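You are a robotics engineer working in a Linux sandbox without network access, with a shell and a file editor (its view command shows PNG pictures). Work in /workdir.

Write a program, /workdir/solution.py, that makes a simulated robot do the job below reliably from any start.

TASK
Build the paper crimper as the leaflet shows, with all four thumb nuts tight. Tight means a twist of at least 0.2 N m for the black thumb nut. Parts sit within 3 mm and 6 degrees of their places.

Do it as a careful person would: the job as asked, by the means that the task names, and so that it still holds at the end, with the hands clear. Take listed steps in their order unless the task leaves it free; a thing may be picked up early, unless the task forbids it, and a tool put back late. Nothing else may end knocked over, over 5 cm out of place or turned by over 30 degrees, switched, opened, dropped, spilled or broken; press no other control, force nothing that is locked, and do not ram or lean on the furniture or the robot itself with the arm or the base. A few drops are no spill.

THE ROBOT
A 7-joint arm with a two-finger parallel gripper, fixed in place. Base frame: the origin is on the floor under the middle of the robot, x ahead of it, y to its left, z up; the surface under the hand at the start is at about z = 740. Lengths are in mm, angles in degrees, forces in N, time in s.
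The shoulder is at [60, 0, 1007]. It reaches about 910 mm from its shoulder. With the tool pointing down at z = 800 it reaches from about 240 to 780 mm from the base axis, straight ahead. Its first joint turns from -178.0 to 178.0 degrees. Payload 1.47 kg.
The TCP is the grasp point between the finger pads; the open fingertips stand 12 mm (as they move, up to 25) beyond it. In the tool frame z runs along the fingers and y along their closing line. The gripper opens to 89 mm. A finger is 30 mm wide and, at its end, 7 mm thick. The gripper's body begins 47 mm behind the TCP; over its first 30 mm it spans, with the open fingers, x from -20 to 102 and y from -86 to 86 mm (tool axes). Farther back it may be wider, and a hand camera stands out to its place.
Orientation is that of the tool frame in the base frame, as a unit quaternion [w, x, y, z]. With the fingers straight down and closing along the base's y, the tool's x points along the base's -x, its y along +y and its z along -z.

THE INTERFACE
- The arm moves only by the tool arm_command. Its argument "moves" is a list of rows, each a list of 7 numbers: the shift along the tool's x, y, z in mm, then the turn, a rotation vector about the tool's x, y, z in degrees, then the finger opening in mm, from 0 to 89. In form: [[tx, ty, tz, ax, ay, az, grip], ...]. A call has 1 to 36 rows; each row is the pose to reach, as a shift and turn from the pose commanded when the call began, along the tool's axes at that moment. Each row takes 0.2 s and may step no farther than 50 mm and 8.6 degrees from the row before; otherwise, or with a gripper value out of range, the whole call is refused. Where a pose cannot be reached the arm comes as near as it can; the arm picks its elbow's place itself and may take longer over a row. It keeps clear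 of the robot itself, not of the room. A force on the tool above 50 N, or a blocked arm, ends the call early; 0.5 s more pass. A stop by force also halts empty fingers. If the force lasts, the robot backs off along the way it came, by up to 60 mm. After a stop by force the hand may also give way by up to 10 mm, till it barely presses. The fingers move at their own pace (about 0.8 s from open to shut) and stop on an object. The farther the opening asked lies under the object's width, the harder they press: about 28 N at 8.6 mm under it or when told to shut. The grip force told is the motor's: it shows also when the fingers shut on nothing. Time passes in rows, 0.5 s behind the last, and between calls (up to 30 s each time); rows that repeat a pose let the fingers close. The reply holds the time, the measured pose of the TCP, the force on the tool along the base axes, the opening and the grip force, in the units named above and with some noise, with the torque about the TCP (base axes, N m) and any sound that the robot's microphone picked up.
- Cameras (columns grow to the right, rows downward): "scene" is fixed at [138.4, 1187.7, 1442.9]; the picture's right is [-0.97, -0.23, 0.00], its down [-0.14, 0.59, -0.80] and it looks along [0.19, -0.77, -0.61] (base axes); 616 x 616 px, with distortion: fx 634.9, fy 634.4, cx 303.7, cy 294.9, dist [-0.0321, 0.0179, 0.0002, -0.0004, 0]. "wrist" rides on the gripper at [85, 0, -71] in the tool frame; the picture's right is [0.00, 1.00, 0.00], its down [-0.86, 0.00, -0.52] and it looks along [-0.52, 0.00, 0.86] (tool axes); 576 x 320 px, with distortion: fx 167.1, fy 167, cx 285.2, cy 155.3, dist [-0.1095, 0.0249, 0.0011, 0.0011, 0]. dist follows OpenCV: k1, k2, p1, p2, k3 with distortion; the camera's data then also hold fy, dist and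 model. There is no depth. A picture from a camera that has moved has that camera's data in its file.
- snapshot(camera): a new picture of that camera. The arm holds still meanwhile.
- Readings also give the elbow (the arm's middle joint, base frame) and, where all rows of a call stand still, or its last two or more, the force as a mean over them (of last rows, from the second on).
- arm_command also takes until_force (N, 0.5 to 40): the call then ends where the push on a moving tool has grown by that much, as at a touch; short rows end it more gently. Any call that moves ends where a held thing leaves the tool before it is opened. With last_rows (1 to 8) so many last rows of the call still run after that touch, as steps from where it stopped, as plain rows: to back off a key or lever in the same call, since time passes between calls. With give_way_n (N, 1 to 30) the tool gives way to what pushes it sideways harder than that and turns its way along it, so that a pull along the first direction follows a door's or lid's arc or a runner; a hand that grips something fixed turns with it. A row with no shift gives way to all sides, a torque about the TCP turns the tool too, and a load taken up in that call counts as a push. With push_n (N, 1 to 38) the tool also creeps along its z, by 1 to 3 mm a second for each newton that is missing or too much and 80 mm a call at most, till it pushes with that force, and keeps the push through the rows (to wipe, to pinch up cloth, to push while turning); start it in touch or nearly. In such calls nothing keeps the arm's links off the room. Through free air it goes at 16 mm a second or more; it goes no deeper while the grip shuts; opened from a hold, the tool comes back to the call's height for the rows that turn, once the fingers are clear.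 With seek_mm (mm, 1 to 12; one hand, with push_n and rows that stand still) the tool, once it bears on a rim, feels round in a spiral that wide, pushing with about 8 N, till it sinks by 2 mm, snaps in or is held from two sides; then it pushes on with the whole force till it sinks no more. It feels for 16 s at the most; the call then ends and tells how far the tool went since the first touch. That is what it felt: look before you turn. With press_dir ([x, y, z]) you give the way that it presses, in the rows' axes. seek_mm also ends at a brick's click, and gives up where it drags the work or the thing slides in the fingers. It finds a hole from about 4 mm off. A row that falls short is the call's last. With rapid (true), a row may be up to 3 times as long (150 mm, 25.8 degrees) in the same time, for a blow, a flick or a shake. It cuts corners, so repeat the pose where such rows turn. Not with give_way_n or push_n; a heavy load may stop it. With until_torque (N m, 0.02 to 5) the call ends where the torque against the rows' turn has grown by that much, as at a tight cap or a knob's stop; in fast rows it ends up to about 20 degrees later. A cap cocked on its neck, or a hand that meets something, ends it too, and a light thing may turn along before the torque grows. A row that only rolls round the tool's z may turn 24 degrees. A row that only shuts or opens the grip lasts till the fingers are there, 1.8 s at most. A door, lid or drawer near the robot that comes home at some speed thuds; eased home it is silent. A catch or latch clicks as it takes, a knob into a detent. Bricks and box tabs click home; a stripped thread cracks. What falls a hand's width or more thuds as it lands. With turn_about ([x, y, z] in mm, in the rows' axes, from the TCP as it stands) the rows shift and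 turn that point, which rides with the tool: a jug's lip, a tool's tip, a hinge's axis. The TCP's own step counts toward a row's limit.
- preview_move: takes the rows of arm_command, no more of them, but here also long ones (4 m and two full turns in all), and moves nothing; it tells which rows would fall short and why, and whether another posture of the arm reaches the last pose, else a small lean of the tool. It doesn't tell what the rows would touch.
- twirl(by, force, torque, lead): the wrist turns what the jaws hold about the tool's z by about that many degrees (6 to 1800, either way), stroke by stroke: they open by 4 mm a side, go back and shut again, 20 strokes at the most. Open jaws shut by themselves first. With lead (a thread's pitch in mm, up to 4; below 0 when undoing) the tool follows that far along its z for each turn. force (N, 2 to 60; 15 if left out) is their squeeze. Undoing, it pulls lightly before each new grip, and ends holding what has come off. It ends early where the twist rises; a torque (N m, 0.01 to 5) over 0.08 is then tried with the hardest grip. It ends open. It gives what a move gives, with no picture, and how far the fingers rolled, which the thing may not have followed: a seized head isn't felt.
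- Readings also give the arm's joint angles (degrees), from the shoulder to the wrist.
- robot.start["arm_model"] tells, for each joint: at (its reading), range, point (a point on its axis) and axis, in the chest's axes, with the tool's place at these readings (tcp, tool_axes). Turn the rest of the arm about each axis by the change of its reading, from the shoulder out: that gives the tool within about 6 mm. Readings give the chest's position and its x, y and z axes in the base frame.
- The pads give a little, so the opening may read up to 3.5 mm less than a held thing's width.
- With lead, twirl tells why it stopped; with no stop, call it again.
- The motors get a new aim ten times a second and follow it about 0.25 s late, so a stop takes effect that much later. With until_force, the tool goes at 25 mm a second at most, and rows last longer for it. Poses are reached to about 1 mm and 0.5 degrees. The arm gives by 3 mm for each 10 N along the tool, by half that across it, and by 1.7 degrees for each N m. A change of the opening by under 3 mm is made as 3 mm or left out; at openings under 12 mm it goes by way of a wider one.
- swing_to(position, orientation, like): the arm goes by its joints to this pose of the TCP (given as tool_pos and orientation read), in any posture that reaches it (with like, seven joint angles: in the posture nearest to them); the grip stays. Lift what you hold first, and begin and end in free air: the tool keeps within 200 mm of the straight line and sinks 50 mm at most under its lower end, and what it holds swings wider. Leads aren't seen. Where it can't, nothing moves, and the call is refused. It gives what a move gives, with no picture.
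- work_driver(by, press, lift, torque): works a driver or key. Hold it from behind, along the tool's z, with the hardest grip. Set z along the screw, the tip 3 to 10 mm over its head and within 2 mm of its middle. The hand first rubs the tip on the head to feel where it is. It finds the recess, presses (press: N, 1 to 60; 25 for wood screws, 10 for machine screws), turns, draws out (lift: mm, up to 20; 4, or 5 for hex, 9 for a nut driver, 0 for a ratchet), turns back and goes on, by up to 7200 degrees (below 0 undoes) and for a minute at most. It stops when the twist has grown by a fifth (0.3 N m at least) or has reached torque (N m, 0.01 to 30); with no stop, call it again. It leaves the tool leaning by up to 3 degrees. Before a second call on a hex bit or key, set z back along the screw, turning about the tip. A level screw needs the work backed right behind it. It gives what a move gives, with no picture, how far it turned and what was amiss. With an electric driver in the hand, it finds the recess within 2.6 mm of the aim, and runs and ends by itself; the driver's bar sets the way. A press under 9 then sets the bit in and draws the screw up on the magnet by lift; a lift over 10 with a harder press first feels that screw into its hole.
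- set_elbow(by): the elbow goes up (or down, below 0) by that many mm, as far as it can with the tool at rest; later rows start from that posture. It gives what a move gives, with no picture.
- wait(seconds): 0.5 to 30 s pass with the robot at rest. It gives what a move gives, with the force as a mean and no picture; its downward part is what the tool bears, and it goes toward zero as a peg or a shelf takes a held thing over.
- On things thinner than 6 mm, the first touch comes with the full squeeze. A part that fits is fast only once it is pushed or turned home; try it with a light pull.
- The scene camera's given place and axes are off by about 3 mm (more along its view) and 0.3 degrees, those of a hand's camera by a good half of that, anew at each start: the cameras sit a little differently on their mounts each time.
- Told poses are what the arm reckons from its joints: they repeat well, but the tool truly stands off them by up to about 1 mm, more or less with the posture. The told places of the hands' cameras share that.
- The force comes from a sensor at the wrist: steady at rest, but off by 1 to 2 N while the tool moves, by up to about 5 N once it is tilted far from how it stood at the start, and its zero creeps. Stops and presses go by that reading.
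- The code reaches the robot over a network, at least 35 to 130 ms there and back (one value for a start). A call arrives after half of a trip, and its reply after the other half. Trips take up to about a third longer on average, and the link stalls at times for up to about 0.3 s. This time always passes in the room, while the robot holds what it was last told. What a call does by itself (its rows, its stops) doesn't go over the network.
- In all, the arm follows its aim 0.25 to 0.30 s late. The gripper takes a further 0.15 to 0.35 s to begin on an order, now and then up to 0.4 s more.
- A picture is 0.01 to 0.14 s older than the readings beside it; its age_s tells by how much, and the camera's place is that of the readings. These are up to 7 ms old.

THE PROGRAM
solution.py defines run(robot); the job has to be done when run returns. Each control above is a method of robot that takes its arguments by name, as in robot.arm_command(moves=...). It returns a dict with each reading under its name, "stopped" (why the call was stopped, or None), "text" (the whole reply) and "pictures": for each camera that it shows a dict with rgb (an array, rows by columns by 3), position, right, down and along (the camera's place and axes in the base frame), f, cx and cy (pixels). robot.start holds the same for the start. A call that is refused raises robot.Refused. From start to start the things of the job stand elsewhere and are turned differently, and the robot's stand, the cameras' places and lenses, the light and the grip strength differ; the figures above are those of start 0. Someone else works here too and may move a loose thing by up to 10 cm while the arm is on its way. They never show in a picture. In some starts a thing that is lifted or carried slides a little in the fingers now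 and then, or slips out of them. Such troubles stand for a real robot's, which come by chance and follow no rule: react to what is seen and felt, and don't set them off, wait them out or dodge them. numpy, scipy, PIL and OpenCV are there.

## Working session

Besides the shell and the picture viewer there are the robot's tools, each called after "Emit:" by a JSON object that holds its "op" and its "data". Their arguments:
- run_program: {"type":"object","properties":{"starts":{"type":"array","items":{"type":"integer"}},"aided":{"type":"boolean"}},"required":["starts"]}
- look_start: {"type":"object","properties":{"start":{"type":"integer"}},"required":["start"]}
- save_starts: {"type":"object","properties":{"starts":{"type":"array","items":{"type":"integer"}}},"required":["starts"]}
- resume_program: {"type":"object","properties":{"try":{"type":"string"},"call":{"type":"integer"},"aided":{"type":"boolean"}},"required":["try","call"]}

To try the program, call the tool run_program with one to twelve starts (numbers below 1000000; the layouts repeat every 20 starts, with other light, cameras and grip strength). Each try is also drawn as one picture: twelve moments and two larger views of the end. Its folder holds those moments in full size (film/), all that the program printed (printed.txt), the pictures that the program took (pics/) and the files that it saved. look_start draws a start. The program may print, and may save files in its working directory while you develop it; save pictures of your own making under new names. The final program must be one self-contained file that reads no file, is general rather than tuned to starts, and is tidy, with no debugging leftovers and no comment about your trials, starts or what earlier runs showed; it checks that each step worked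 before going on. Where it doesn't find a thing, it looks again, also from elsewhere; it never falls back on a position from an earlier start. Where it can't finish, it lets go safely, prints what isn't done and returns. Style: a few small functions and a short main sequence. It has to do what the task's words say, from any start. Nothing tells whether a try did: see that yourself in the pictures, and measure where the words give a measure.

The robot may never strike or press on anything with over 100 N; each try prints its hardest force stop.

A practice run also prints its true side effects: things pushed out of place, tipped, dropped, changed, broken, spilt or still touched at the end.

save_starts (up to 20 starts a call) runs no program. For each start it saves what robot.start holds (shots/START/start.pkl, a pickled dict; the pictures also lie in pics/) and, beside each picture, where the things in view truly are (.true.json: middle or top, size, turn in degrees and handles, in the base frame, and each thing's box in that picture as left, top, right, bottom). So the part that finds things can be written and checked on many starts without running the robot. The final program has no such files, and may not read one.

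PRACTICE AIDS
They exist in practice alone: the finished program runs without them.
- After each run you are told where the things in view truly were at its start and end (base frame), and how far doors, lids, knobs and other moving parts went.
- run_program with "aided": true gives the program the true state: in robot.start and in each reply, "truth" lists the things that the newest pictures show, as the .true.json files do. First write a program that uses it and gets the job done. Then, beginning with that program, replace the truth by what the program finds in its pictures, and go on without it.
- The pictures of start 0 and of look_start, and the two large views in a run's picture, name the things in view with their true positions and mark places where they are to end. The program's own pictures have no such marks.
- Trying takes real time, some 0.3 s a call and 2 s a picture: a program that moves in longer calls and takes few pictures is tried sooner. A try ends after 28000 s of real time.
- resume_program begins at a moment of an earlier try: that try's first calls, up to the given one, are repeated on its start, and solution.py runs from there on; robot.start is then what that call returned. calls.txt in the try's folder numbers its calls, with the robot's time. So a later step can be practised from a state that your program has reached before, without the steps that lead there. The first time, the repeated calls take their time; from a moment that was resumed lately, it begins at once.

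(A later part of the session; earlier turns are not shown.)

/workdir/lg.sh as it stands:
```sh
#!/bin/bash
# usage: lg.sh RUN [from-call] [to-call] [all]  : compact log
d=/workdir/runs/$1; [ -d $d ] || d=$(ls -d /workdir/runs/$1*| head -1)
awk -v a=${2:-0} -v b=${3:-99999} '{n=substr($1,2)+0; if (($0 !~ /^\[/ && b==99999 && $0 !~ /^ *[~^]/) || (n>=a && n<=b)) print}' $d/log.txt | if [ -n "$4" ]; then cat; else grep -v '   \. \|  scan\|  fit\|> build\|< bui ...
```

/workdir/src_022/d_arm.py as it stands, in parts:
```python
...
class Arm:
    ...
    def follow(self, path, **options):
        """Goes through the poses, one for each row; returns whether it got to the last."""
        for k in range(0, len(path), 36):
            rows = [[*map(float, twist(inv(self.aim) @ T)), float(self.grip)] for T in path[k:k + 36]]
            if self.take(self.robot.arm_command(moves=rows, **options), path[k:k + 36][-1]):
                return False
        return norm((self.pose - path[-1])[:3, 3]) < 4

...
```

Emit:
{"op": "run_program", "data": {"starts": [60,61,62,63,64,65,66,68,69,70], "aided": true}}

```text
start 60: the program ran to its end; ended at 1431 s after 682 calls; force stops 0; side effects: none; picture: runs/023_start60/film.png
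truly, at the start (base frame, mm): black side block middle [582.0, 413.0, 753.0], turned 11.0 degrees; black side block middle [417.0, 115.0, 753.0], turned -152.0 degrees; white side block middle [396.0, 656.0, 755.0], turned -86.0 degrees; white side block middle [337.0, 100.0, 755.0], turned 43.0 degrees; teal side block middle [362.0, 570.0, 754.0], turned -80.0 degrees; teal side block middle [330.0, 172.0, 754.0], turned -73.0 degrees; knob roller middle [484.0, 89.0, 765.0], turned -90.0 degrees; plain roller middle [486.0, 600.0, 765.0], turned -90.0 degrees; crimper bridge middle [242.0, 372.0, 744.0], turned -86.0 degrees; yellow buffer middle [380.0, 502.0, 747.0], turned -77.0 degrees; yellow buffer middle [534.0, 615.0, 747.0], turned -118.0 degrees; yellow buffer middle [238.0, 46.0, 747.0], turned -96.0 degrees; yellow buffer middle [620.0, -48.0, 747.0], turned -87.0 degrees; feed block middle [285.0, 684.0, 762.0], turned 55.0 degrees; feed block middle [310.0, -34.0, 762.0], turned -127.0 degrees; black thumb nut middle [368.0, 784.0, 747.0], turned -56.0 degrees
truly, at the end (base frame, mm): black side block middle [430.0, 418.0, 767.0], turned -90.0 degrees; black side block middle [429.0, 281.0, 767.0], turned -90.0 degrees; white side block middle [430.0, 282.0, 795.0], turned 89.0 degrees; white side block middle [430.0, 418.0, 795.0], turned 90.0 degrees; teal side block middle [591.0, 383.0, 751.0], turned 102.0 degrees; teal side block middle [430.0, 282.0, 825.0], turned 90.0 degrees; knob roller middle [429.0, 341.0, 780.0], turned -90.0 degrees; plain roller middle [430.0, 350.0, 811.0], turned -90.0 degrees; crimper bridge middle [242.0, 372.0, 744.0], turned -86.0 degrees; yellow buffer middle [380.0, 502.0, 747.0], turned -77.0 degrees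; yellow buffer middle [534.0, 615.0, 747.0], turned -118.0 degrees; yellow buffer middle [238.0, 46.0, 747.0], turned -96.0 degrees; feed block middle [285.0, 684.0, 762.0], turned 55.0 degrees; feed block middle [310.0, -34.0, 762.0], turned -127.0 degrees; black thumb nut middle [368.0, 784.0, 747.0], turned -56.0 degrees; black thumb nut middle [310.0, 502.0, 747.0], turned -167.0 degrees
Stopped: a teal side block could not be built in. Not done:

start 61: the program ran to its end; ended at 1027 s after 489 calls; force stops 0; side effects: none; picture: runs/023_start61/film.png
truly, at the start (base frame, mm): black side block middle [470.0, 150.0, 753.0], turned 142.0 degrees; black side block middle [441.0, -404.0, 753.0], turned 103.0 degrees; white side block middle [372.0, 192.0, 755.0], turned 1.0 degrees; white side block middle [341.0, -202.0, 755.0], turned 122.0 degrees; teal side block middle [472.0, 36.0, 754.0], turned 4.0 degrees; teal side block middle [437.0, -309.0, 754.0], turned -69.0 degrees; knob roller middle [584.0, -411.0, 765.0], turned -90.0 degrees; plain roller middle [586.0, 100.0, 765.0], turned -90.0 degrees; crimper bridge middle [323.0, -334.0, 744.0], turned -91.0 degrees; yellow buffer middle [418.0, 280.0, 747.0], turned 72.0 degrees; yellow buffer middle [676.0, -113.0, 747.0], turned 90.0 degrees; yellow buffer middle [415.0, 67.0, 747.0], turned 61.0 degrees; yellow buffer middle [679.0, -256.0, 747.0], turned 144.0 degrees; feed block middle [355.0, -104.0, 762.0], turned 103.0 degrees; feed block middle [412.0, -598.0, 762.0], turned 151.0 degrees; black thumb nut middle [327.0, 68.0, 747.0], turned 42.0 degrees
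truly, at the end (base frame, mm): black side block middle [530.0, -218.0, 767.0], turned 90.0 degrees; black side block middle [529.0, -82.0, 767.0], turned 90.0 degrees; white side block middle [529.0, -81.0, 795.0], turned -90.0 degrees; white side block middle [530.0, -217.0, 795.0], turned -90.0 degrees; teal side block middle [472.0, 36.0, 754.0], turned 4.0 degrees; teal side block middle [437.0, -309.0, 754.0], turned -69.0 degrees; knob roller middle [530.0, -161.0, 780.0], turned -90.0 degrees; plain roller middle [586.0, 100.0, 765.0], turned -90.0 degrees; crimper bridge middle [323.0, -334.0, 744.0], turned -91.0 degrees; yellow buffer middle [418.0, 280.0, 747.0], turned 72.0 degrees; yellow buffer middle [676.0, -113.0, 747.0], turned 90.0 degrees; yellow buffer middle [415.0, 67.0, 747.0], turned 61.0 degrees; yellow buffer middle [679.0, -256.0, 747.0], turned 144.0 degrees; feed block middle [355.0, -104.0, 762.0], turned 103.0 degrees; feed block middle [412.0, -598.0, 762.0], turned 151.0 degrees; black thumb nut middle [327.0, 68.0, 747.0], turned 42.0 degrees
Stopped: a white side block could not be built in. Not done:

start 62: the program ran to its end; ended at 293 s after 137 calls; force stops 0; side effects: none; picture: runs/023_start62/film.png
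truly, at the start (base frame, mm): black side block middle [164.0, 486.0, 753.0], turned 9.0 degrees; black side block middle [838.0, 102.0, 753.0], turned 8.0 degrees; white side block middle [117.0, 684.0, 755.0], turned -45.0 degrees; white side block middle [819.0, 316.0, 755.0], turned -87.0 degrees; teal side block middle [303.0, 284.0, 754.0], turned -160.0 degrees; teal side block middle [586.0, 90.0, 754.0], turned 15.0 degrees; knob roller middle [704.0, 193.0, 765.0], turned -45.0 degrees; plain roller middle [344.0, 556.0, 765.0], turned -45.0 degrees; crimper bridge middle [415.0, 194.0, 744.0], turned -45.0 degrees; yellow buffer middle [341.0, 486.0, 747.0], turned 2.0 degrees; yellow buffer middle [196.0, 327.0, 747.0], turned -145.0 degrees; yellow buffer middle [328.0, 169.0, 747.0], turned -7.0 degrees; yellow buffer middle [529.0, 2.0, 747.0], turned -42.0 degrees; feed block middle [298.0, 410.0, 762.0], turned -124.0 degrees; feed block middle [736.0, -70.0, 762.0], turned 102.0 degrees; black thumb nut middle [197.0, 384.0, 747.0], turned 50.0 degrees
truly, at the end (base frame, mm): black side block middle [475.0, 353.0, 772.0], turned -72.0 degrees; black side block middle [852.0, 180.0, 753.0], turned 9.0 degrees; white side block middle [117.0, 684.0, 755.0], turned -45.0 degrees; white side block middle [819.0, 316.0, 755.0], turned -87.0 degrees; teal side block middle [303.0, 284.0, 754.0], turned -160.0 degrees; teal side block middle [586.0, 90.0, 754.0], turned 15.0 degrees; knob roller middle [704.0, 193.0, 765.0], turned -45.0 degrees; plain roller middle [344.0, 556.0, 765.0], turned -45.0 degrees; crimper bridge middle [415.0, 194.0, 744.0], turned -45.0 degrees; yellow buffer middle [341.0, 486.0, 747.0], turned 2.0 degrees; yellow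 buffer middle [196.0, 327.0, 747.0], turned -145.0 degrees; yellow buffer middle [328.0, 169.0, 747.0], turned -7.0 degrees; yellow buffer middle [529.0, 2.0, 747.0], turned -42.0 degrees; feed block middle [298.0, 410.0, 762.0], turned -124.0 degrees; feed block middle [736.0, -70.0, 762.0], turned 102.0 degrees; black thumb nut middle [197.0, 384.0, 747.0], turned 50.0 degrees
Stopped: a black side block could not be built in. Not done:

start 63: the program ran to its end; ended at 704 s after 285 calls; force stops 0; side effects: none; picture: runs/023_start63/film.png
truly, at the start (base frame, mm): black side block middle [247.0, 357.0, 753.0], turned -5.0 degrees; black side block middle [467.0, -166.0, 753.0], turned -145.0 degrees; white side block middle [469.0, 578.0, 755.0], turned -81.0 degrees; white side block middle [619.0, -213.0, 755.0], turned 110.0 degrees; teal side block middle [335.0, 598.0, 754.0], turned 168.0 degrees; teal side block middle [326.0, -123.0, 754.0], turned 176.0 degrees; knob roller middle [534.0, -61.0, 765.0], turned -90.0 degrees; plain roller middle [536.0, 450.0, 765.0], turned -90.0 degrees; crimper bridge middle [298.0, 180.0, 744.0], turned 101.0 degrees; yellow buffer middle [313.0, 393.0, 747.0], turned -36.0 degrees; yellow buffer middle [402.0, 392.0, 747.0], turned 7.0 degrees; yellow buffer middle [369.0, -35.0, 747.0], turned -89.0 degrees; yellow buffer middle [612.0, 81.0, 747.0], turned -153.0 degrees; feed block middle [450.0, 699.0, 762.0], turned 81.0 degrees; feed block middle [651.0, -56.0, 762.0], turned -18.0 degrees; black thumb nut middle [315.0, 442.0, 747.0], turned -87.0 degrees
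truly, at the end (base frame, mm): black side block middle [396.0, 225.0, 765.0], turned -172.0 degrees; black side block middle [480.0, 133.0, 767.0], turned -90.0 degrees; white side block middle [469.0, 578.0, 755.0], turned -81.0 degrees; white side block middle [619.0, -213.0, 755.0], turned 110.0 degrees; teal side block middle [335.0, 598.0, 754.0], turned 168.0 degrees; teal side block middle [326.0, -123.0, 754.0], turned 176.0 degrees; knob roller middle [534.0, -61.0, 765.0], turned -90.0 degrees; plain roller middle [536.0, 450.0, 765.0], turned -90.0 degrees; crimper bridge middle [298.0, 180.0, 744.0], turned 101.0 degrees; yellow buffer middle [313.0, 393.0, 747.0], turned -36.0 degrees; yellow buffer middle [402.0, 392.0, 747.0], turned 7.0 degrees; yellow buffer middle [369.0, -35.0, 747.0], turned -89.0 degrees; yellow buffer middle [612.0, 81.0, 747.0], turned -153.0 degrees; feed block middle [450.0, 699.0, 762.0], turned 81.0 degrees; feed block middle [651.0, -56.0, 762.0], turned -18.0 degrees; black thumb nut middle [315.0, 442.0, 747.0], turned -87.0 degrees
Stopped: a black side block could not be built in. Not done:

start 64: the program ran to its end; ended at 691 s after 319 calls; force stops 0; side effects: crimp foot1 on the floor; picture: runs/023_start64/film.png
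truly, at the start (base frame, mm): black side block middle [630.0, 454.0, 753.0], turned 171.0 degrees; black side block middle [289.0, -42.0, 753.0], turned -4.0 degrees; white side block middle [290.0, 407.0, 755.0], turned -20.0 degrees; white side block middle [439.0, -141.0, 755.0], turned -45.0 degrees; teal side block middle [299.0, 548.0, 754.0], turned -119.0 degrees; teal side block middle [337.0, -124.0, 754.0], turned -6.0 degrees; knob roller middle [534.0, -161.0, 765.0], turned -90.0 degrees; plain roller middle [536.0, 350.0, 765.0], turned -90.0 degrees; crimper bridge middle [302.0, 198.0, 744.0], turned 97.0 degrees; yellow buffer middle [393.0, 258.0, 747.0], turned -146.0 degrees; yellow buffer middle [394.0, 522.0, 747.0], turned 136.0 degrees; yellow buffer middle [627.0, 58.0, 747.0], turned 169.0 degrees; yellow buffer middle [626.0, -23.0, 747.0], turned -91.0 degrees; feed block middle [442.0, 397.0, 762.0], turned -162.0 degrees; feed block middle [394.0, -349.0, 762.0], turned -15.0 degrees; black thumb nut middle [629.0, 197.0, 747.0], turned 150.0 degrees
truly, at the end (base frame, mm): white side block middle [290.0, 407.0, 755.0], turned -20.0 degrees; teal side block middle [299.0, 548.0, 754.0], turned -119.0 degrees; teal side block middle [337.0, -124.0, 754.0], turned -6.0 degrees; knob roller middle [534.0, -161.0, 765.0], turned -90.0 degrees; plain roller middle [536.0, 350.0, 765.0], turned -90.0 degrees; crimper bridge middle [302.0, 198.0, 744.0], turned 97.0 degrees; yellow buffer middle [393.0, 258.0, 747.0], turned -146.0 degrees; yellow buffer middle [394.0, 522.0, 747.0], turned 136.0 degrees; yellow buffer middle [627.0, 58.0, 747.0], turned 169.0 degrees; yellow buffer middle [626.0, -23.0, 747.0], turned -91.0 degrees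; feed block middle [442.0, 397.0, 762.0], turned -162.0 degrees; black thumb nut middle [324.0, 61.0, 747.0], turned 149.0 degrees; black thumb nut middle [280.0, -204.0, 747.0], turned 154.0 degrees; purple wing middle [510.0, 1100.0, 811.0], turned -90.0 degrees
Stopped: a black side block could not be built in. Not done:

start 65: the program ran to its end; ended at 503 s after 201 calls; force stops 0; side effects: none; picture: runs/023_start65/film.png
truly, at the start (base frame, mm): black side block middle [708.0, 125.0, 753.0], turned 176.0 degrees; black side block middle [541.0, -242.0, 753.0], turned -175.0 degrees; white side block middle [498.0, 499.0, 755.0], turned -25.0 degrees; white side block middle [711.0, -147.0, 755.0], turned 146.0 degrees; teal side block middle [521.0, 409.0, 754.0], turned 106.0 degrees; teal side block middle [535.0, 29.0, 754.0], turned 163.0 degrees; knob roller middle [634.0, -61.0, 765.0], turned -90.0 degrees; plain roller middle [636.0, 450.0, 765.0], turned -90.0 degrees; crimper bridge middle [418.0, 130.0, 744.0], turned -81.0 degrees; yellow buffer middle [440.0, 403.0, 747.0], turned -77.0 degrees; yellow buffer middle [415.0, 293.0, 747.0], turned -177.0 degrees; yellow buffer middle [471.0, 17.0, 747.0], turned -73.0 degrees; yellow buffer middle [449.0, -134.0, 747.0], turned 96.0 degrees; feed block middle [422.0, 635.0, 762.0], turned -46.0 degrees; feed block middle [550.0, -90.0, 762.0], turned -152.0 degrees; black thumb nut middle [471.0, 348.0, 747.0], turned -134.0 degrees
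truly, at the end (base frame, mm): black side block middle [580.0, 131.0, 767.0], turned 90.0 degrees; black side block middle [577.0, 165.0, 767.0], turned -109.0 degrees; white side block middle [498.0, 499.0, 755.0], turned -25.0 degrees; white side block middle [711.0, -147.0, 755.0], turned 146.0 degrees; teal side block middle [521.0, 409.0, 754.0], turned 106.0 degrees; teal side block middle [535.0, 29.0, 754.0], turned 163.0 degrees; knob roller middle [634.0, -61.0, 765.0], turned -90.0 degrees; plain roller middle [636.0, 450.0, 765.0], turned -90.0 degrees; crimper bridge middle [418.0, 130.0, 744.0], turned -81.0 degrees; yellow buffer middle [440.0, 403.0, 747.0], turned -77.0 degrees; yellow buffer middle [415.0, 293.0, 747.0], turned -177.0 degrees; yellow buffer middle [471.0, 17.0, 747.0], turned -73.0 degrees; yellow buffer middle [449.0, -134.0, 747.0], turned 96.0 degrees; feed block middle [422.0, 635.0, 762.0], turned -46.0 degrees; feed block middle [550.0, -90.0, 762.0], turned -152.0 degrees; black thumb nut middle [471.0, 348.0, 747.0], turned -134.0 degrees
Stopped: a black side block could not be built in. Not done:

start 66: the program ran to its end; ended at 314 s after 153 calls; force stops 0; side effects: none; picture: runs/023_start66/film.png
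truly, at the start (base frame, mm): black side block middle [196.0, 355.0, 753.0], turned -108.0 degrees; black side block middle [801.0, 280.0, 753.0], turned -39.0 degrees; white side block middle [308.0, 476.0, 755.0], turned -60.0 degrees; white side block middle [600.0, -53.0, 755.0], turned 69.0 degrees; teal side block middle [154.0, 463.0, 754.0], turned 99.0 degrees; teal side block middle [587.0, 106.0, 754.0], turned -112.0 degrees; knob roller middle [704.0, 193.0, 765.0], turned -45.0 degrees; plain roller middle [344.0, 556.0, 765.0], turned -45.0 degrees; crimper bridge middle [363.0, 221.0, 744.0], turned -45.0 degrees; yellow buffer middle [262.0, 234.0, 747.0], turned 101.0 degrees; yellow buffer middle [272.0, 312.0, 747.0], turned -167.0 degrees; yellow buffer middle [529.0, 30.0, 747.0], turned 107.0 degrees; feed block middle [242.0, 677.0, 762.0], turned 67.0 degrees; feed block middle [701.0, -33.0, 762.0], turned 102.0 degrees; black thumb nut middle [248.0, 419.0, 747.0], turned -128.0 degrees; black thumb nut middle [433.0, 574.0, 747.0], turned -95.0 degrees
truly, at the end (base frame, mm): black side block middle [507.0, 321.0, 767.0], turned 135.0 degrees; black side block middle [529.0, 291.0, 767.0], turned -44.0 degrees; white side block middle [308.0, 476.0, 755.0], turned -60.0 degrees; white side block middle [600.0, -53.0, 755.0], turned 69.0 degrees; teal side block middle [154.0, 463.0, 754.0], turned 99.0 degrees; teal side block middle [587.0, 106.0, 754.0], turned -112.0 degrees; knob roller middle [704.0, 193.0, 765.0], turned -45.0 degrees; plain roller middle [344.0, 556.0, 765.0], turned -45.0 degrees; crimper bridge middle [363.0, 221.0, 744.0], turned -45.0 degrees; yellow buffer middle [262.0, 234.0, 747.0], turned 101.0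 degrees; yellow buffer middle [272.0, 312.0, 747.0], turned -167.0 degrees; yellow buffer middle [784.0, -53.0, 747.0], turned 14.0 degrees; yellow buffer middle [529.0, 30.0, 747.0], turned 107.0 degrees; feed block middle [242.0, 677.0, 762.0], turned 67.0 degrees; feed block middle [701.0, -33.0, 762.0], turned 102.0 degrees; black thumb nut middle [248.0, 419.0, 747.0], turned -128.0 degrees
Stopped: row 1 steps farther than a row can; nothing moved.

start 68: the program ran to its end; ended at 1591 s after 997 calls; force stops 1, the hardest at 50 N; side effects: none; picture: runs/023_start68/film.png
truly, at the start (base frame, mm): black side block middle [443.0, 570.0, 753.0], turned 5.0 degrees; black side block middle [333.0, 13.0, 753.0], turned -159.0 degrees; white side block middle [462.0, 431.0, 755.0], turned -81.0 degrees; white side block middle [554.0, -159.0, 755.0], turned -48.0 degrees; teal side block middle [352.0, 512.0, 754.0], turned 136.0 degrees; teal side block middle [474.0, -4.0, 754.0], turned -127.0 degrees; knob roller middle [584.0, -11.0, 765.0], turned -90.0 degrees; plain roller middle [586.0, 500.0, 765.0], turned -90.0 degrees; crimper bridge middle [357.0, 274.0, 744.0], turned -100.0 degrees; yellow buffer middle [643.0, 415.0, 747.0], turned 153.0 degrees; yellow buffer middle [379.0, 581.0, 747.0], turned -74.0 degrees; yellow buffer middle [408.0, -223.0, 747.0], turned 71.0 degrees; yellow buffer middle [715.0, -65.0, 747.0], turned 176.0 degrees; feed block middle [478.0, 749.0, 762.0], turned -57.0 degrees; feed block middle [412.0, -100.0, 762.0], turned -52.0 degrees; black thumb nut middle [342.0, 410.0, 747.0], turned -7.0 degrees
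truly, at the end (base frame, mm): black side block middle [530.0, 182.0, 767.0], turned -90.0 degrees; black side block middle [530.0, 318.0, 767.0], turned -90.0 degrees; white side block middle [529.0, 181.0, 795.0], turned 90.0 degrees; white side block middle [529.0, 318.0, 795.0], turned -90.0 degrees; teal side block middle [529.0, 318.0, 825.0], turned 90.0 degrees; teal side block middle [529.0, 182.0, 825.0], turned -90.0 degrees; knob roller middle [530.0, 238.0, 780.0], turned -90.0 degrees; plain roller middle [529.0, 249.0, 811.0], turned -90.0 degrees; crimper bridge middle [357.0, 274.0, 744.0], turned -100.0 degrees; yellow buffer middle [650.0, 477.0, 748.0], turned 105.0 degrees; yellow buffer middle [379.0, 581.0, 747.0], turned -74.0 degrees; yellow buffer middle [408.0, -223.0, 747.0], turned 71.0 degrees; yellow buffer middle [715.0, -65.0, 747.0], turned 176.0 degrees; feed block middle [429.0, 474.0, 762.0], turned -60.0 degrees; feed block middle [594.0, 222.0, 781.0], turned -91.0 degrees; black thumb nut middle [342.0, 410.0, 747.0], turned -7.0 degrees
Stopped: a feed block could not be built in. Not done: feed

start 69: the program ran to its end; ended at 2050 s after 1083 calls; force stops 0; side effects: none; picture: runs/023_start69/film.png
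truly, at the start (base frame, mm): black side block middle [387.0, 291.0, 753.0], turned -179.0 degrees; black side block middle [422.0, -303.0, 753.0], turned 34.0 degrees; white side block middle [537.0, 548.0, 755.0], turned 70.0 degrees; white side block middle [421.0, -68.0, 755.0], turned -104.0 degrees; teal side block middle [452.0, 488.0, 754.0], turned 159.0 degrees; teal side block middle [478.0, -129.0, 754.0], turned -90.0 degrees; knob roller middle [584.0, -111.0, 765.0], turned -90.0 degrees; plain roller middle [586.0, 400.0, 765.0], turned -90.0 degrees; crimper bridge middle [362.0, 157.0, 744.0], turned -88.0 degrees; yellow buffer middle [417.0, 376.0, 747.0], turned 137.0 degrees; yellow buffer middle [396.0, 426.0, 747.0], turned -110.0 degrees; yellow buffer middle [354.0, -25.0, 747.0], turned -8.0 degrees; yellow buffer middle [678.0, 12.0, 747.0], turned -102.0 degrees; feed block middle [362.0, 580.0, 762.0], turned 104.0 degrees; feed block middle [570.0, -289.0, 762.0], turned 140.0 degrees; black thumb nut middle [672.0, 170.0, 747.0], turned 150.0 degrees
truly, at the end (base frame, mm): black side block middle [531.0, 81.0, 767.0], turned 90.0 degrees; black side block middle [531.0, 218.0, 767.0], turned 90.0 degrees; white side block middle [530.0, 219.0, 795.0], turned 90.0 degrees; white side block middle [530.0, 82.0, 795.0], turned -90.0 degrees; teal side block middle [530.0, 218.0, 825.0], turned 90.0 degrees; teal side block middle [530.0, 82.0, 825.0], turned -90.0 degrees; knob roller middle [531.0, 139.0, 780.0], turned -90.0 degrees; plain roller middle [531.0, 149.0, 811.0], turned -90.0 degrees; crimper bridge middle [362.0, 157.0, 744.0], turned -88.0 degrees; yellow buffer middle [467.0, 488.0, 747.0], turned 60.0 degrees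; yellow buffer middle [398.0, 475.0, 747.0], turned -68.0 degrees; yellow buffer middle [354.0, -25.0, 747.0], turned -8.0 degrees; yellow buffer middle [678.0, 12.0, 747.0], turned -102.0 degrees; feed block middle [362.0, 580.0, 762.0], turned 104.0 degrees; feed block middle [570.0, -289.0, 762.0], turned 140.0 degrees; black thumb nut middle [672.0, 170.0, 747.0], turned 150.0 degrees
Stopped: a teal side block could not be built in. Not done:

start 70: the program ran to its end; ended at 1627 s after 827 calls; force stops 0; side effects: none; picture: runs/023_start70/film.png
truly, at the start (base frame, mm): black side block middle [459.0, 468.0, 753.0], turned 97.0 degrees; black side block middle [389.0, -284.0, 753.0], turned 6.0 degrees; white side block middle [423.0, 379.0, 755.0], turned 151.0 degrees; white side block middle [392.0, -193.0, 755.0], turned -139.0 degrees; teal side block middle [662.0, 382.0, 754.0], turned -125.0 degrees; teal side block middle [331.0, -359.0, 754.0], turned 9.0 degrees; knob roller middle [584.0, -211.0, 765.0], turned -90.0 degrees; plain roller middle [586.0, 300.0, 765.0], turned -90.0 degrees; crimper bridge middle [355.0, 72.0, 744.0], turned -94.0 degrees; yellow buffer middle [679.0, -34.0, 747.0], turned -156.0 degrees; yellow buffer middle [321.0, 405.0, 747.0], turned 67.0 degrees; yellow buffer middle [429.0, -119.0, 747.0], turned 158.0 degrees; yellow buffer middle [740.0, -177.0, 747.0], turned 83.0 degrees; feed block middle [393.0, 223.0, 762.0], turned 19.0 degrees; feed block middle [508.0, -452.0, 762.0], turned 9.0 degrees; black thumb nut middle [650.0, 287.0, 747.0], turned 65.0 degrees
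truly, at the end (base frame, mm): black side block middle [530.0, 118.0, 767.0], turned 89.0 degrees; black side block middle [531.0, -18.0, 767.0], turned 90.0 degrees; white side block middle [530.0, 117.0, 795.0], turned 90.0 degrees; white side block middle [530.0, -18.0, 795.0], turned -90.0 degrees; teal side block middle [530.0, -18.0, 825.0], turned -90.0 degrees; teal side block middle [529.0, 117.0, 825.0], turned 90.0 degrees; knob roller middle [531.0, 39.0, 780.0], turned -90.0 degrees; plain roller middle [530.0, 49.0, 811.0], turned -90.0 degrees; crimper bridge middle [355.0, 72.0, 744.0], turned -94.0 degrees; yellow buffer middle [504.0, -19.0, 846.0], turned -125.0 degrees; yellow buffer middle [504.0, 118.0, 846.0], turned 22.0 degrees; yellow buffer middle [556.0, 118.0, 846.0], turned -143.0 degrees; yellow buffer middle [557.0, -18.0, 846.0], turned 99.0 degrees; feed block middle [584.0, 50.0, 776.0], turned 90.0 degrees; feed block middle [475.0, 50.0, 776.0], turned 90.0 degrees; black thumb nut middle [650.0, 287.0, 747.0], turned 65.0 degrees
Stopped: DEV END. Not done: crimper bridge, black thumb nut,
```

```bash
cd /workdir
python3 sm.py 023 | sed -E 's/(SURVEY ){3,}/SURVEYS /g; s/(MISS@[0-9]+ )((SIDE |OVER |END )?MISS@[0-9]+ ){2,}/\1MISSES /g; s/\.0([],])/\1/g; s/ side block//g' | cut -c1-1300
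```

```text
023_start60 680 calls 1431s real 1623 [-0.3 0.1] <0 drops [2, 3, 6, 7, 8, 9]> SURVEY | 42:blab LEFT@53thud look SIDE MOVE0@68 aside SIDE TURN55@85 aside MISS@107 MOVE0@117 aside OVER | 149:blab MISS@161 MISSES | 197:knor !210:heard: thud! <211 DROP 2 knob roller 2> look <227 PERCH 2 q=0.75 ([426, 313, 788], '', 16) true [([426, 317, 787], 31)]> | 245:whib !258:heard: thud! <259 DROP 3 white 1> look <275 PERCH 3 q=0.47 ([343, 448, 711], 'END', 11) true []> END MISS@275 MOVE10@285 aside LEFT@304thud look <321 PERCH 3 q=0.30 ([351, 440, 745], 'END', 14) true []> SIDE TURN55@332 aside | 359:whib END MISS@359 MISSES <378 PERCH 4 q=0.86 ([353, 173, 779], 'SIDE', 0) true []> SIDE MOVE0@389 aside SIDE MOVE0@411 aside SIDE TURN55@429 aside | 456:plar BUILD10@466 c1 | 477:teab <491 DROP 6 teal 1> look SIDE TURN55@506 aside | 531:teab LEFT@542 look SIDE MOVE0@556 aside SIDE TURN55@574 aside <598 DROP 7 teal 0> look END MISS@618 MISSES <679 Stopped: a teal could not be bui>

023_start61 489 calls 1026s real 1241 [-0.5 0.2] <0 drops [4, 5, 7, 9, 10, 15]> SURVEY | 44:blab c3 | 70:blab | 88:knor | 106:whib LEFT@117 look look !134:heard: thud! SIDE MOVE10@151 aside SIDE MOVE0@173 aside SIDE TURN55@191 aside | 217:whib <233 DROP 4 white 0> look <250 PERCH 4 q=0.00 None true [([529, -81, 795], 0)]> <262 PERCH 4 q=0.00 None true [([529, -81, 795], 0)]> SURVEY END look MISS@302 <316 PERCH 4 q=0.00 None true [([529, -81, 795], 0)]> SURVEY MISS@345 <358 PERCH 4 q=0.00 None true [([529, -81, 795], 0)]> SURVEY END MISS@388 MISS@392 <404 PERCH 4 q=0.00 None true [([529, -81, 795], 0)]> SURVEY SIDE MISS@430 END look MISS@443 MISSES <459 PERCH 4 q=0.00 None true [([529, -81, 795], 0)]> SURVEY END MISS@488 SIDE MISS@488 <488 Stopped: a white could not be bu>

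023_start62 136 calls 293s real 508  <0 drops [0, 1, 2, 7, 9, 11]> SURVEY | 42:blab <57 DROP 0 black 0> look SIDE MISS@74 look MISS@83 look MISS@92 SIDE look MISS@101 END MISS@104 END !105:heard: thud! look MISS@113 MISSES SIDE look MISS@126 MISSES SIDE look MISS@135 MISSES <135 Stopped: a black could not be bu>

023_start63 284 calls 704s real 896 [-0.6 -0. ] <0 drops [0, 1, 6, 10, 13, 15]> SURVEY | 40:blab !53:heard: thud! <54 DROP 0 black 4> look END MISS@70 END MISS@73 MOVE0@84 aside OVER MISS@107 MISSES END !128:out of reach, approached as far as the arm can: row 7 (row 7: joint 2, 7 at its end (1 is at the sho! !129:out of reach, approached as far as the arm can: row 1 (row 1: joint 2, 7 at its end (1 is at the sho! MISS@130 OVER !131:out of reach, approached as far as the arm can: row 12 (row 12: joint 1 at its end (1 is at the shou! MISS@134 MISSES | 174:blab MISS@174 MISSES <283 Stopped: a black could not be bu>

023_start64 319 calls 691s real 930 [-0.7 0. ] <0 drops [0, 1, 6, 7, 8, 15]> SURVEY | 43:blab MOVE10@53 aside look LEFT@57 MOVE0@70 aside OVER !95:heard: thud! <96 DROP 0 black 1> look <113 PERCH 0 q=0.73 ([481, 47, 767], '', 1) true [([480, 48, 767], 0)]> MOVE30@129 aside | 161:blab OVER MOVE10@171 aside <192 DROP 1 black 1> look <208 PERCH 1 q=0.72 ([541, 85, 769], 'SIDE', 21) true [([540, 86, 769], 113)]> SIDE MOVE0@218 aside SIDE TURN55@236 aside LEFT@237thud look !238:heard: thud! <255 PERCH 1 q=0.12 ([286, 113, 873], 'END', 10) true []> END MISS@258 MISSES <288 PERCH 1 q=0.14 ([276, 112, 849], '', 25) true []> SURVEY OVER MISS@318 MISSES <318 Stopped: a black could not be bu>

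023_start65 201 calls 503s real 760 [-0.6 0.3] <0 drops [1, 3, 4, 5, 7, 8]> SURVEY | 43:blab c3 | 68:blab !81:heard: thud! <82 DROP 1 black 2> look <100 PERCH 1 q=0.85 ([577, 165, 767], '', 0) true [([577, 165, 767], 0)]> MISS@100 MISSES <118 PERCH 1 q=0.82 ([577, 165, 767], '', 0) true [([577, 165, 767], 0)]> MISS@118 END MISS@121 <136 PERCH 1 q=0.82 ([577, 165, 767], '', 0) true [([577, 165, 767], 0)]> MISS@136 END MISS@139 <154 PERCH 1 q=0.83 ([577, 165, 767], '', 0) true [([577, 165, 767], 0)]> MISS@154 END MISS@157 END look MISS@185 <200 PERCH 1 q=0.83 ([577, 165, 767], '', 0) true [([577, 165, 767], 0)]> <200 Stopped: a black could not be bu>

023_start66 151 calls 314s real 560 [-1. -0.] <0 drops [0, 4, 6, 9, 11, 14]> SURVEY | 43:blab !57:heard: thud! <58 DROP 0 black 0> look SIDE MISS@79 MOVE30@89 aside c2 | 127:blab END MISS@131 OVER !134:out of reach, approached as far as the arm can: row 1 (row 1: the arm would meet the robot's body; s! MISS@135 OVER !136:out of reach, approached as far as the arm can: row 2 (row 2: the arm would meet the robot's body; s! !138:out of reach, approached as far as the arm can: row 1 (row 1: the arm would meet the robot's body; s! !140:out of reach, approached as far as the arm can: row 2 (row 2: the arm would meet the robot's body; s! !142:out of reach, approached as far as the arm can: row 1 (row 1: the arm would meet the robot's body; s! MISS@143 OVER !144:out of reach, approached as far as the arm can: row 2 (row 2: the arm would meet the robot's body; s! !146:out of reach, approached as far as the arm can: row 1 (row 1: the arm would meet the robot's body; s! !148:out of reach, approached as far as the arm can: row 1 (row 1: the arm would meet the robot's body; s! !150:out of reach, approached as far as the arm can: row 1 (row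 1: the arm would meet the robot's body; s! <150 Stopped: row 1 steps farther than a row can>

023_start68 997 calls 1591s real 2357 [-0.8 0.2] <0 drops [0, 3, 5, 8, 13, 14]> SURVEY | 42:blab LEFT@53 look !70:heard: thud! <71 DROP 0 black 2> look <88 PERCH 0 q=0.83 ([520, 218, 767], '', 0) true [([519, 218, 767], 0)]> MOVE0@98 aside | 131:blab | 150:knor | 168:whib look MISS@177 <192 DROP 3 white 0> look c28 | 286:whib c7 | 318:plar BUILD10@329 <333 DROP 5 plain roller 3> look @33 look MISS@360 @16 | 378:teab LEFT@388 look SIDE TURN55@402 aside | 427:teab | 446:feeb !461:heard: thud! <462 DROP 8 feed block 0> look <480 PERCH 8 q=0.94 ([585, 235, 783], '', 19) true [([584, 235, 784], 20)]> look MISS@491 MISSES OVER MOVE50@510 aside c23FAIL@580 aside c23FAIL@650 aside c23FAIL@720 aside c23FAIL@790 aside !808:stops so far: 1, the hardest at 50 N stopped in row 5: the force on the tool passed its limit at 50 ! look !809:stops so far: 1, the hardest at 50 N! !810:stops so far: 1, the hardest at 50 N! !811:stops so far: 1, the hardest at 50 N! !813:stops so far: 1, the hardest at 50 N! !814:stops so far: 1, the hardest at 50 N! !815:stops so far: 1, the hardest at 50 N! !817:stops so far: 1, the hardest at 50 N! !818:stops so far: 1, the hardest at 50 N! !820:stops so far: 1, the hardest at 50 N! !821:stops so far: 1, the hardest at 50 N! !823:stops so far: 1, the hardest at 50 

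023_start69 1083 calls 2050s real 2162 [-0.6 -0.2] <0 drops [1, 5, 7, 8, 9, 12]> SURVEY | 43:blab SEAT@61 True[ 0 0.1 -0.8 0 0 0.1] q=0.54 | 61:blab !75:heard: thud! <76 DROP 1 black 3> look <93 PERCH 1 q=0.64 ([509, 109, 767], 'OVER', 2) true [([509, 109, 767], 0)]> OVER MISS@96 MISSES <117 PERCH 1 q=0.66 ([509, 109, 767], '', 2) true [([509, 109, 767], 0)]> MOVE24@127 aside MISS@149 | 168:knor SURVEY | 213:whib c2 | 236:whib MOVE10@246 aside | 272:plar <286 DROP 5 plain roller 3> look <302 PERCH 5 q=0.40 ([502, 66, 679], '', 27) true []> MISS@302 <314 PERCH 5 q=0.40 ([503, 70, 700], '', 32) true []> SURVEY <352 PERCH 5 q=0.16 ([525, 85, 713], '', 10) true []> SURVEY @33 SLID@391['[ 0.5 0.2 0 0 0 -0.3] q=0.42', '[ 3. 0.3 -9.6 0 2.5 0 ] q=0.66'] aside @16 MISS@401 @33 MISS@404 @16 MISS@420 @16 | 452:teab | 470:teab <486 DROP 7 teal 0> look <503 PERCH 7 q=0.00 None true [([530, 218, 825], 0)]> <515 PERCH 7 q=0.00 None true [([530, 218, 825], 0)]> SURVEY <553 PERCH 7 q=0.00 None true [([530, 218, 825], 0)]> SURVEY <592 PERCH 7 q=0.00 None true [([530, 218, 825], 0)]> SURVEY <631 PERCH 7 q=0.00 None true [([530, 218, 825], 0)]> SURVEY <668 PERCH 7 q=0.00 None true [([530, 218, 825], 0)]> SURVEY <707 PERCH 7 q=0.00 None true [([530, 218, 825], 0)]> SURVEY <746 PERCH 7 q=0.00 None tru

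023_start70 825 calls 1627s real 1742 [-0.2 0.2] <0 drops [0, 5, 8, 9, 10, 13]> SURVEY | 41:blab <56 DROP 0 black 4> look SIDE MOVE26@70 aside SIDE TURN55@88 aside MISS@98 MOVE0@109 aside OVER TURN55@134 aside SIDE TURN55@155 aside !163:out of reach, approached as far as the arm can: row 9 (row 9: joint 5, 6 at its end (1 is at the sho! TURN55@177 aside SIDE TURN55@199 aside | 226:blab OVER MISS@229 MISSES <247 PERCH 1 q=0.21 ([398, 157, 953], 'SIDE', 28) true []> SURVEY MISS@286 | 311:knor | 330:whib | 349:whib | 368:plar LEFT@379thud <382 DROP 5 plain roller 3> look MISS@401 @33 | 419:teab | 438:teab | 457:feeb LEFT@468 <472 DROP 8 feed block 0> look END MISS@491 END TURN55@506 aside | 533:feeb SIDE MISS@536 LEFT@549thud <552 DROP 9 feed block 0> look END MOVE0@566 aside SLID@569['[-0.8 0 0. 0 -0.1 0 ] q=0.43', '[-0.8 0 11.4 0 1. 0 ] q=0.66'] END TURN55@584 aside SLID@588['[-0.1 0.1 0 0 -0.6 0 ] q=0.14', '[-19.6 0 14.8 0 8.8 0.1] q=0.55'] | 611:yelb !624:heard: thud! <625 DROP 10 yellow buffer 1> look MISS@629 | 647:yelb c1 | 668:yelb MISS@668 | 687:yelb SIDE MOVE0@714 aside SIDE TURN55@736 aside <759 DROP 13 yellow buffer 3> look SIDE MISS@763 MISSES MOVE10@798 aside <824 Stopped: DEV END. Not done: crimper bridge,>
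```

```bash
cd /workdir
ls runs/023_start60/pics | sed -n 20,26p; W=150 ./lg.sh 023_start68 480 492 all | grep -v "choose\|> \|nut\|yellow" | cut -c1-150 | head -14;  W=200 ./lg.sh 023_start70 160 165 all | grep "\. " | cut -c1-200; W=150 ./lg.sh 023_start68 804 809 all | grep "\. \|pick" | cut -c1-130
```

```text
027_wrist.png
031_wrist.json
031_wrist.png
036_wrist.json
036_wrist.png
041_wrist.json
041_wrist.png
[480 855s] fit feed block loc (541.1,97.6,775.3 y96.7 t90.0) [ 3.1 2. 0. 0. 0. -0.4] q=0.23
[480 855s] fit feed block ref (541.4,97.8,774.9 y63.7 t89.7) [ 0.5 0.5 -0.3 0.5 -0.3 0. ] q=0.23
[480 855s] fit feed block ref (541.6,97.9,774.6 y65.7 t89.6) [ 0.3 0.3 -0.3 0.3 -0.1 0.1] q=0.23
[480 855s] fit feed block loc (581.1,97.4,775.3 y-77.5 t90.0) [ 1.9 -1.9 -0. 0. 0. -0.2] q=0.31
[480 855s] fit feed block ref (581.1,97.3,774.6 y132.2 t89.7) [ 0.2 -0.2 -0.6 -0.3 -0.3 0. ] q=0.31
[480 855s] fit feed block ref (581.0,97.3,774.0 y139.0 t89.4) [ 0.2 -0. -0.5 -0.2 -0.3 0.1] q=0.31
[480 855s] fit feed block loc (542.2,420.9,775.3 y131.0 t90.0) [10.2 10.9 -0. 0. 0. 6.7] q=0.19
[480 855s] fit feed block ref (542.1,421.1,775.2 y110.1 t89.9) [-0.2 0.5 -0.1 0.5 -0. -0.4] q=0.19
[480 855s] fit feed block ref (542.0,421.2,775.2 y110.4 t89.9) [-0.1 0.3 -0.1 0.4 0. -0.4] q=0.20
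[480 855s] fit feed block loc (579.3,439.1,775.3 y57.2 t90.0) [-6.6 -9.8 0. -0. 0. 5.4] q=0.24
[480 855s] fit feed block ref (579.0,438.9,776.5 y63.6 t89.2) [-0.1 -0.2 0.7 -0.7 0.7 0.1] q=0.25
[480 855s] fit feed block ref (578.8,438.6,777.6 y69.4 t88.6) [ 0. -0.4 0.8 -0.7 0.5 -0.1] q=0.26
[480 855s] scan feeock(538,96)END? feeock(536,409)END? 4.2s
[480 855s] fit crimper bridge loc (357.4,272.9,740.3 y170.2 t0.0) [-0.4 -1. 0. 0. -0. 0.4] q=0.74
[160 337s] . arm_c 14 [448.8, -312.9, 763.4] F [0.4, 0.4, 0.6] M0.05 g 73.9 25.2 j [-78, 79, 60, 60, 154, -72, -98] stopped in row 12: touch; 
[161 338s] . arm_c 2 [448.8, -312.9, 763.4] F [0.4, 0.1, 0.2] M0.05 g 83.2 0.0 j [-78, 79, 60, 60, 154, -72, -98] 
[162 340s] . arm_c 5 [448.3, -313.1, 813.3] F [0.3, 0.2, -0.1] M0.03 g 83.2 0.1 j [-79, 74, 62, 62, 155, -75, -95] 
[163 343s] . arm_c 21 [449.5, -309.9, 917.9] F [0.1, 0.0, 0.1] M0.02 g 34.4 0.0 j [-58, 64, 34, 40, 175, -95, -116] out of reach, approached as far as the arm can: row 9 (row 9: joint 5, 6 at its end 
[164 348s] . swing 0 [449.9, -310.1, 918.2] F [0.6, 0.1, 0.1] M0.06 g 34.4 0.0 j [-75, 24, 31, 99, 12, 76, 53] 
[165 351s] . arm_c 13 [455.8, -300.4, 873.5] F [0.3, 0.4, 0.4] M0.00 g 34.4 0.1 j [-74, 14, 39, 119, -12, 50, 1] 
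[804 1310s] . arm_c 2 [480.0, 474.0, 808.5] F [0.9, 0.6, 0.0] M0.00 g 64.4 0.2 j [38, 42, 13, 84, -11, 55, 25] 
[805 1312s] . arm_c 6 [480.0, 473.8, 784.3] F [0.7, 0.7, 0.0] M0.00 g 64.4 0.1 j [39, 45, 13, 84, -11, 52, 25] 
[806 1313s] . arm_c 2 [480.0, 473.8, 784.4] F [0.7, 0.8, 0.1] M0.00 g 52.0 24.9 j [39, 45, 13, 84, -11, 52, 25] 
[807 1313s] fit feed block ref (480.0,473.5,740.6 y29.9 t0.3) [ 0.1 0.3 -0. -0. -0.2 -0. ] q=0.79
[808 1315s] . arm_c 5 [479.9, 473.4, 807.2] F [0.7, 0.8, -0.4] M-0.01 g 53.2 0.1 j [38, 42, 13, 84, -11, 55, 25] stops so far: 1, 
[808 1315s] < pick feed block(-0.2,0.3,44.1 y-0.0 t0.2) w52 l0 BUILD 
[809 1316s] . arm_c 3 [480.1, 474.1, 837.1] F [0.9, 0.6, -0.1] M-0.01 g 41.6 0.0 j [38, 40, 14, 82, -10, 59, 24] stops so far: 1, 
```

```bash
cd /workdir; ls; wc -l src/*.py
```

```text
cal17.npy
col.py
ed.py
geo.py
hz.py
keep_016.py
keep_022.py
lg.sh
lib0.py
log.txt
m1.py
m2.py
m3.py
meas.py
mk.sh
mkt.sh
mont.py
pic.py
pics
runs
shots
sm.py
solution.py
src
src_017
src_022
start0
t1.py
t2.py
t3.py
t4.py
t5.py
t6.py
t7.py
t8.py
t9.py
t_det.py
t_leaf.py
t_loc.py
view
  148 src/a_geometry.py
  123 src/b_vision.py
   99 src/c_models.py
  113 src/d_arm.py
   86 src/e_find.py
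  209 src/f_bench.py
   68 src/f_perch.py
  417 src/g_job.py
   34 src/x_drop.py
    8 src/x_exp.py
    3 src/x_fast.py
   23 src/x_tumble.py
   66 src/z_debug.py
 1397 total
```

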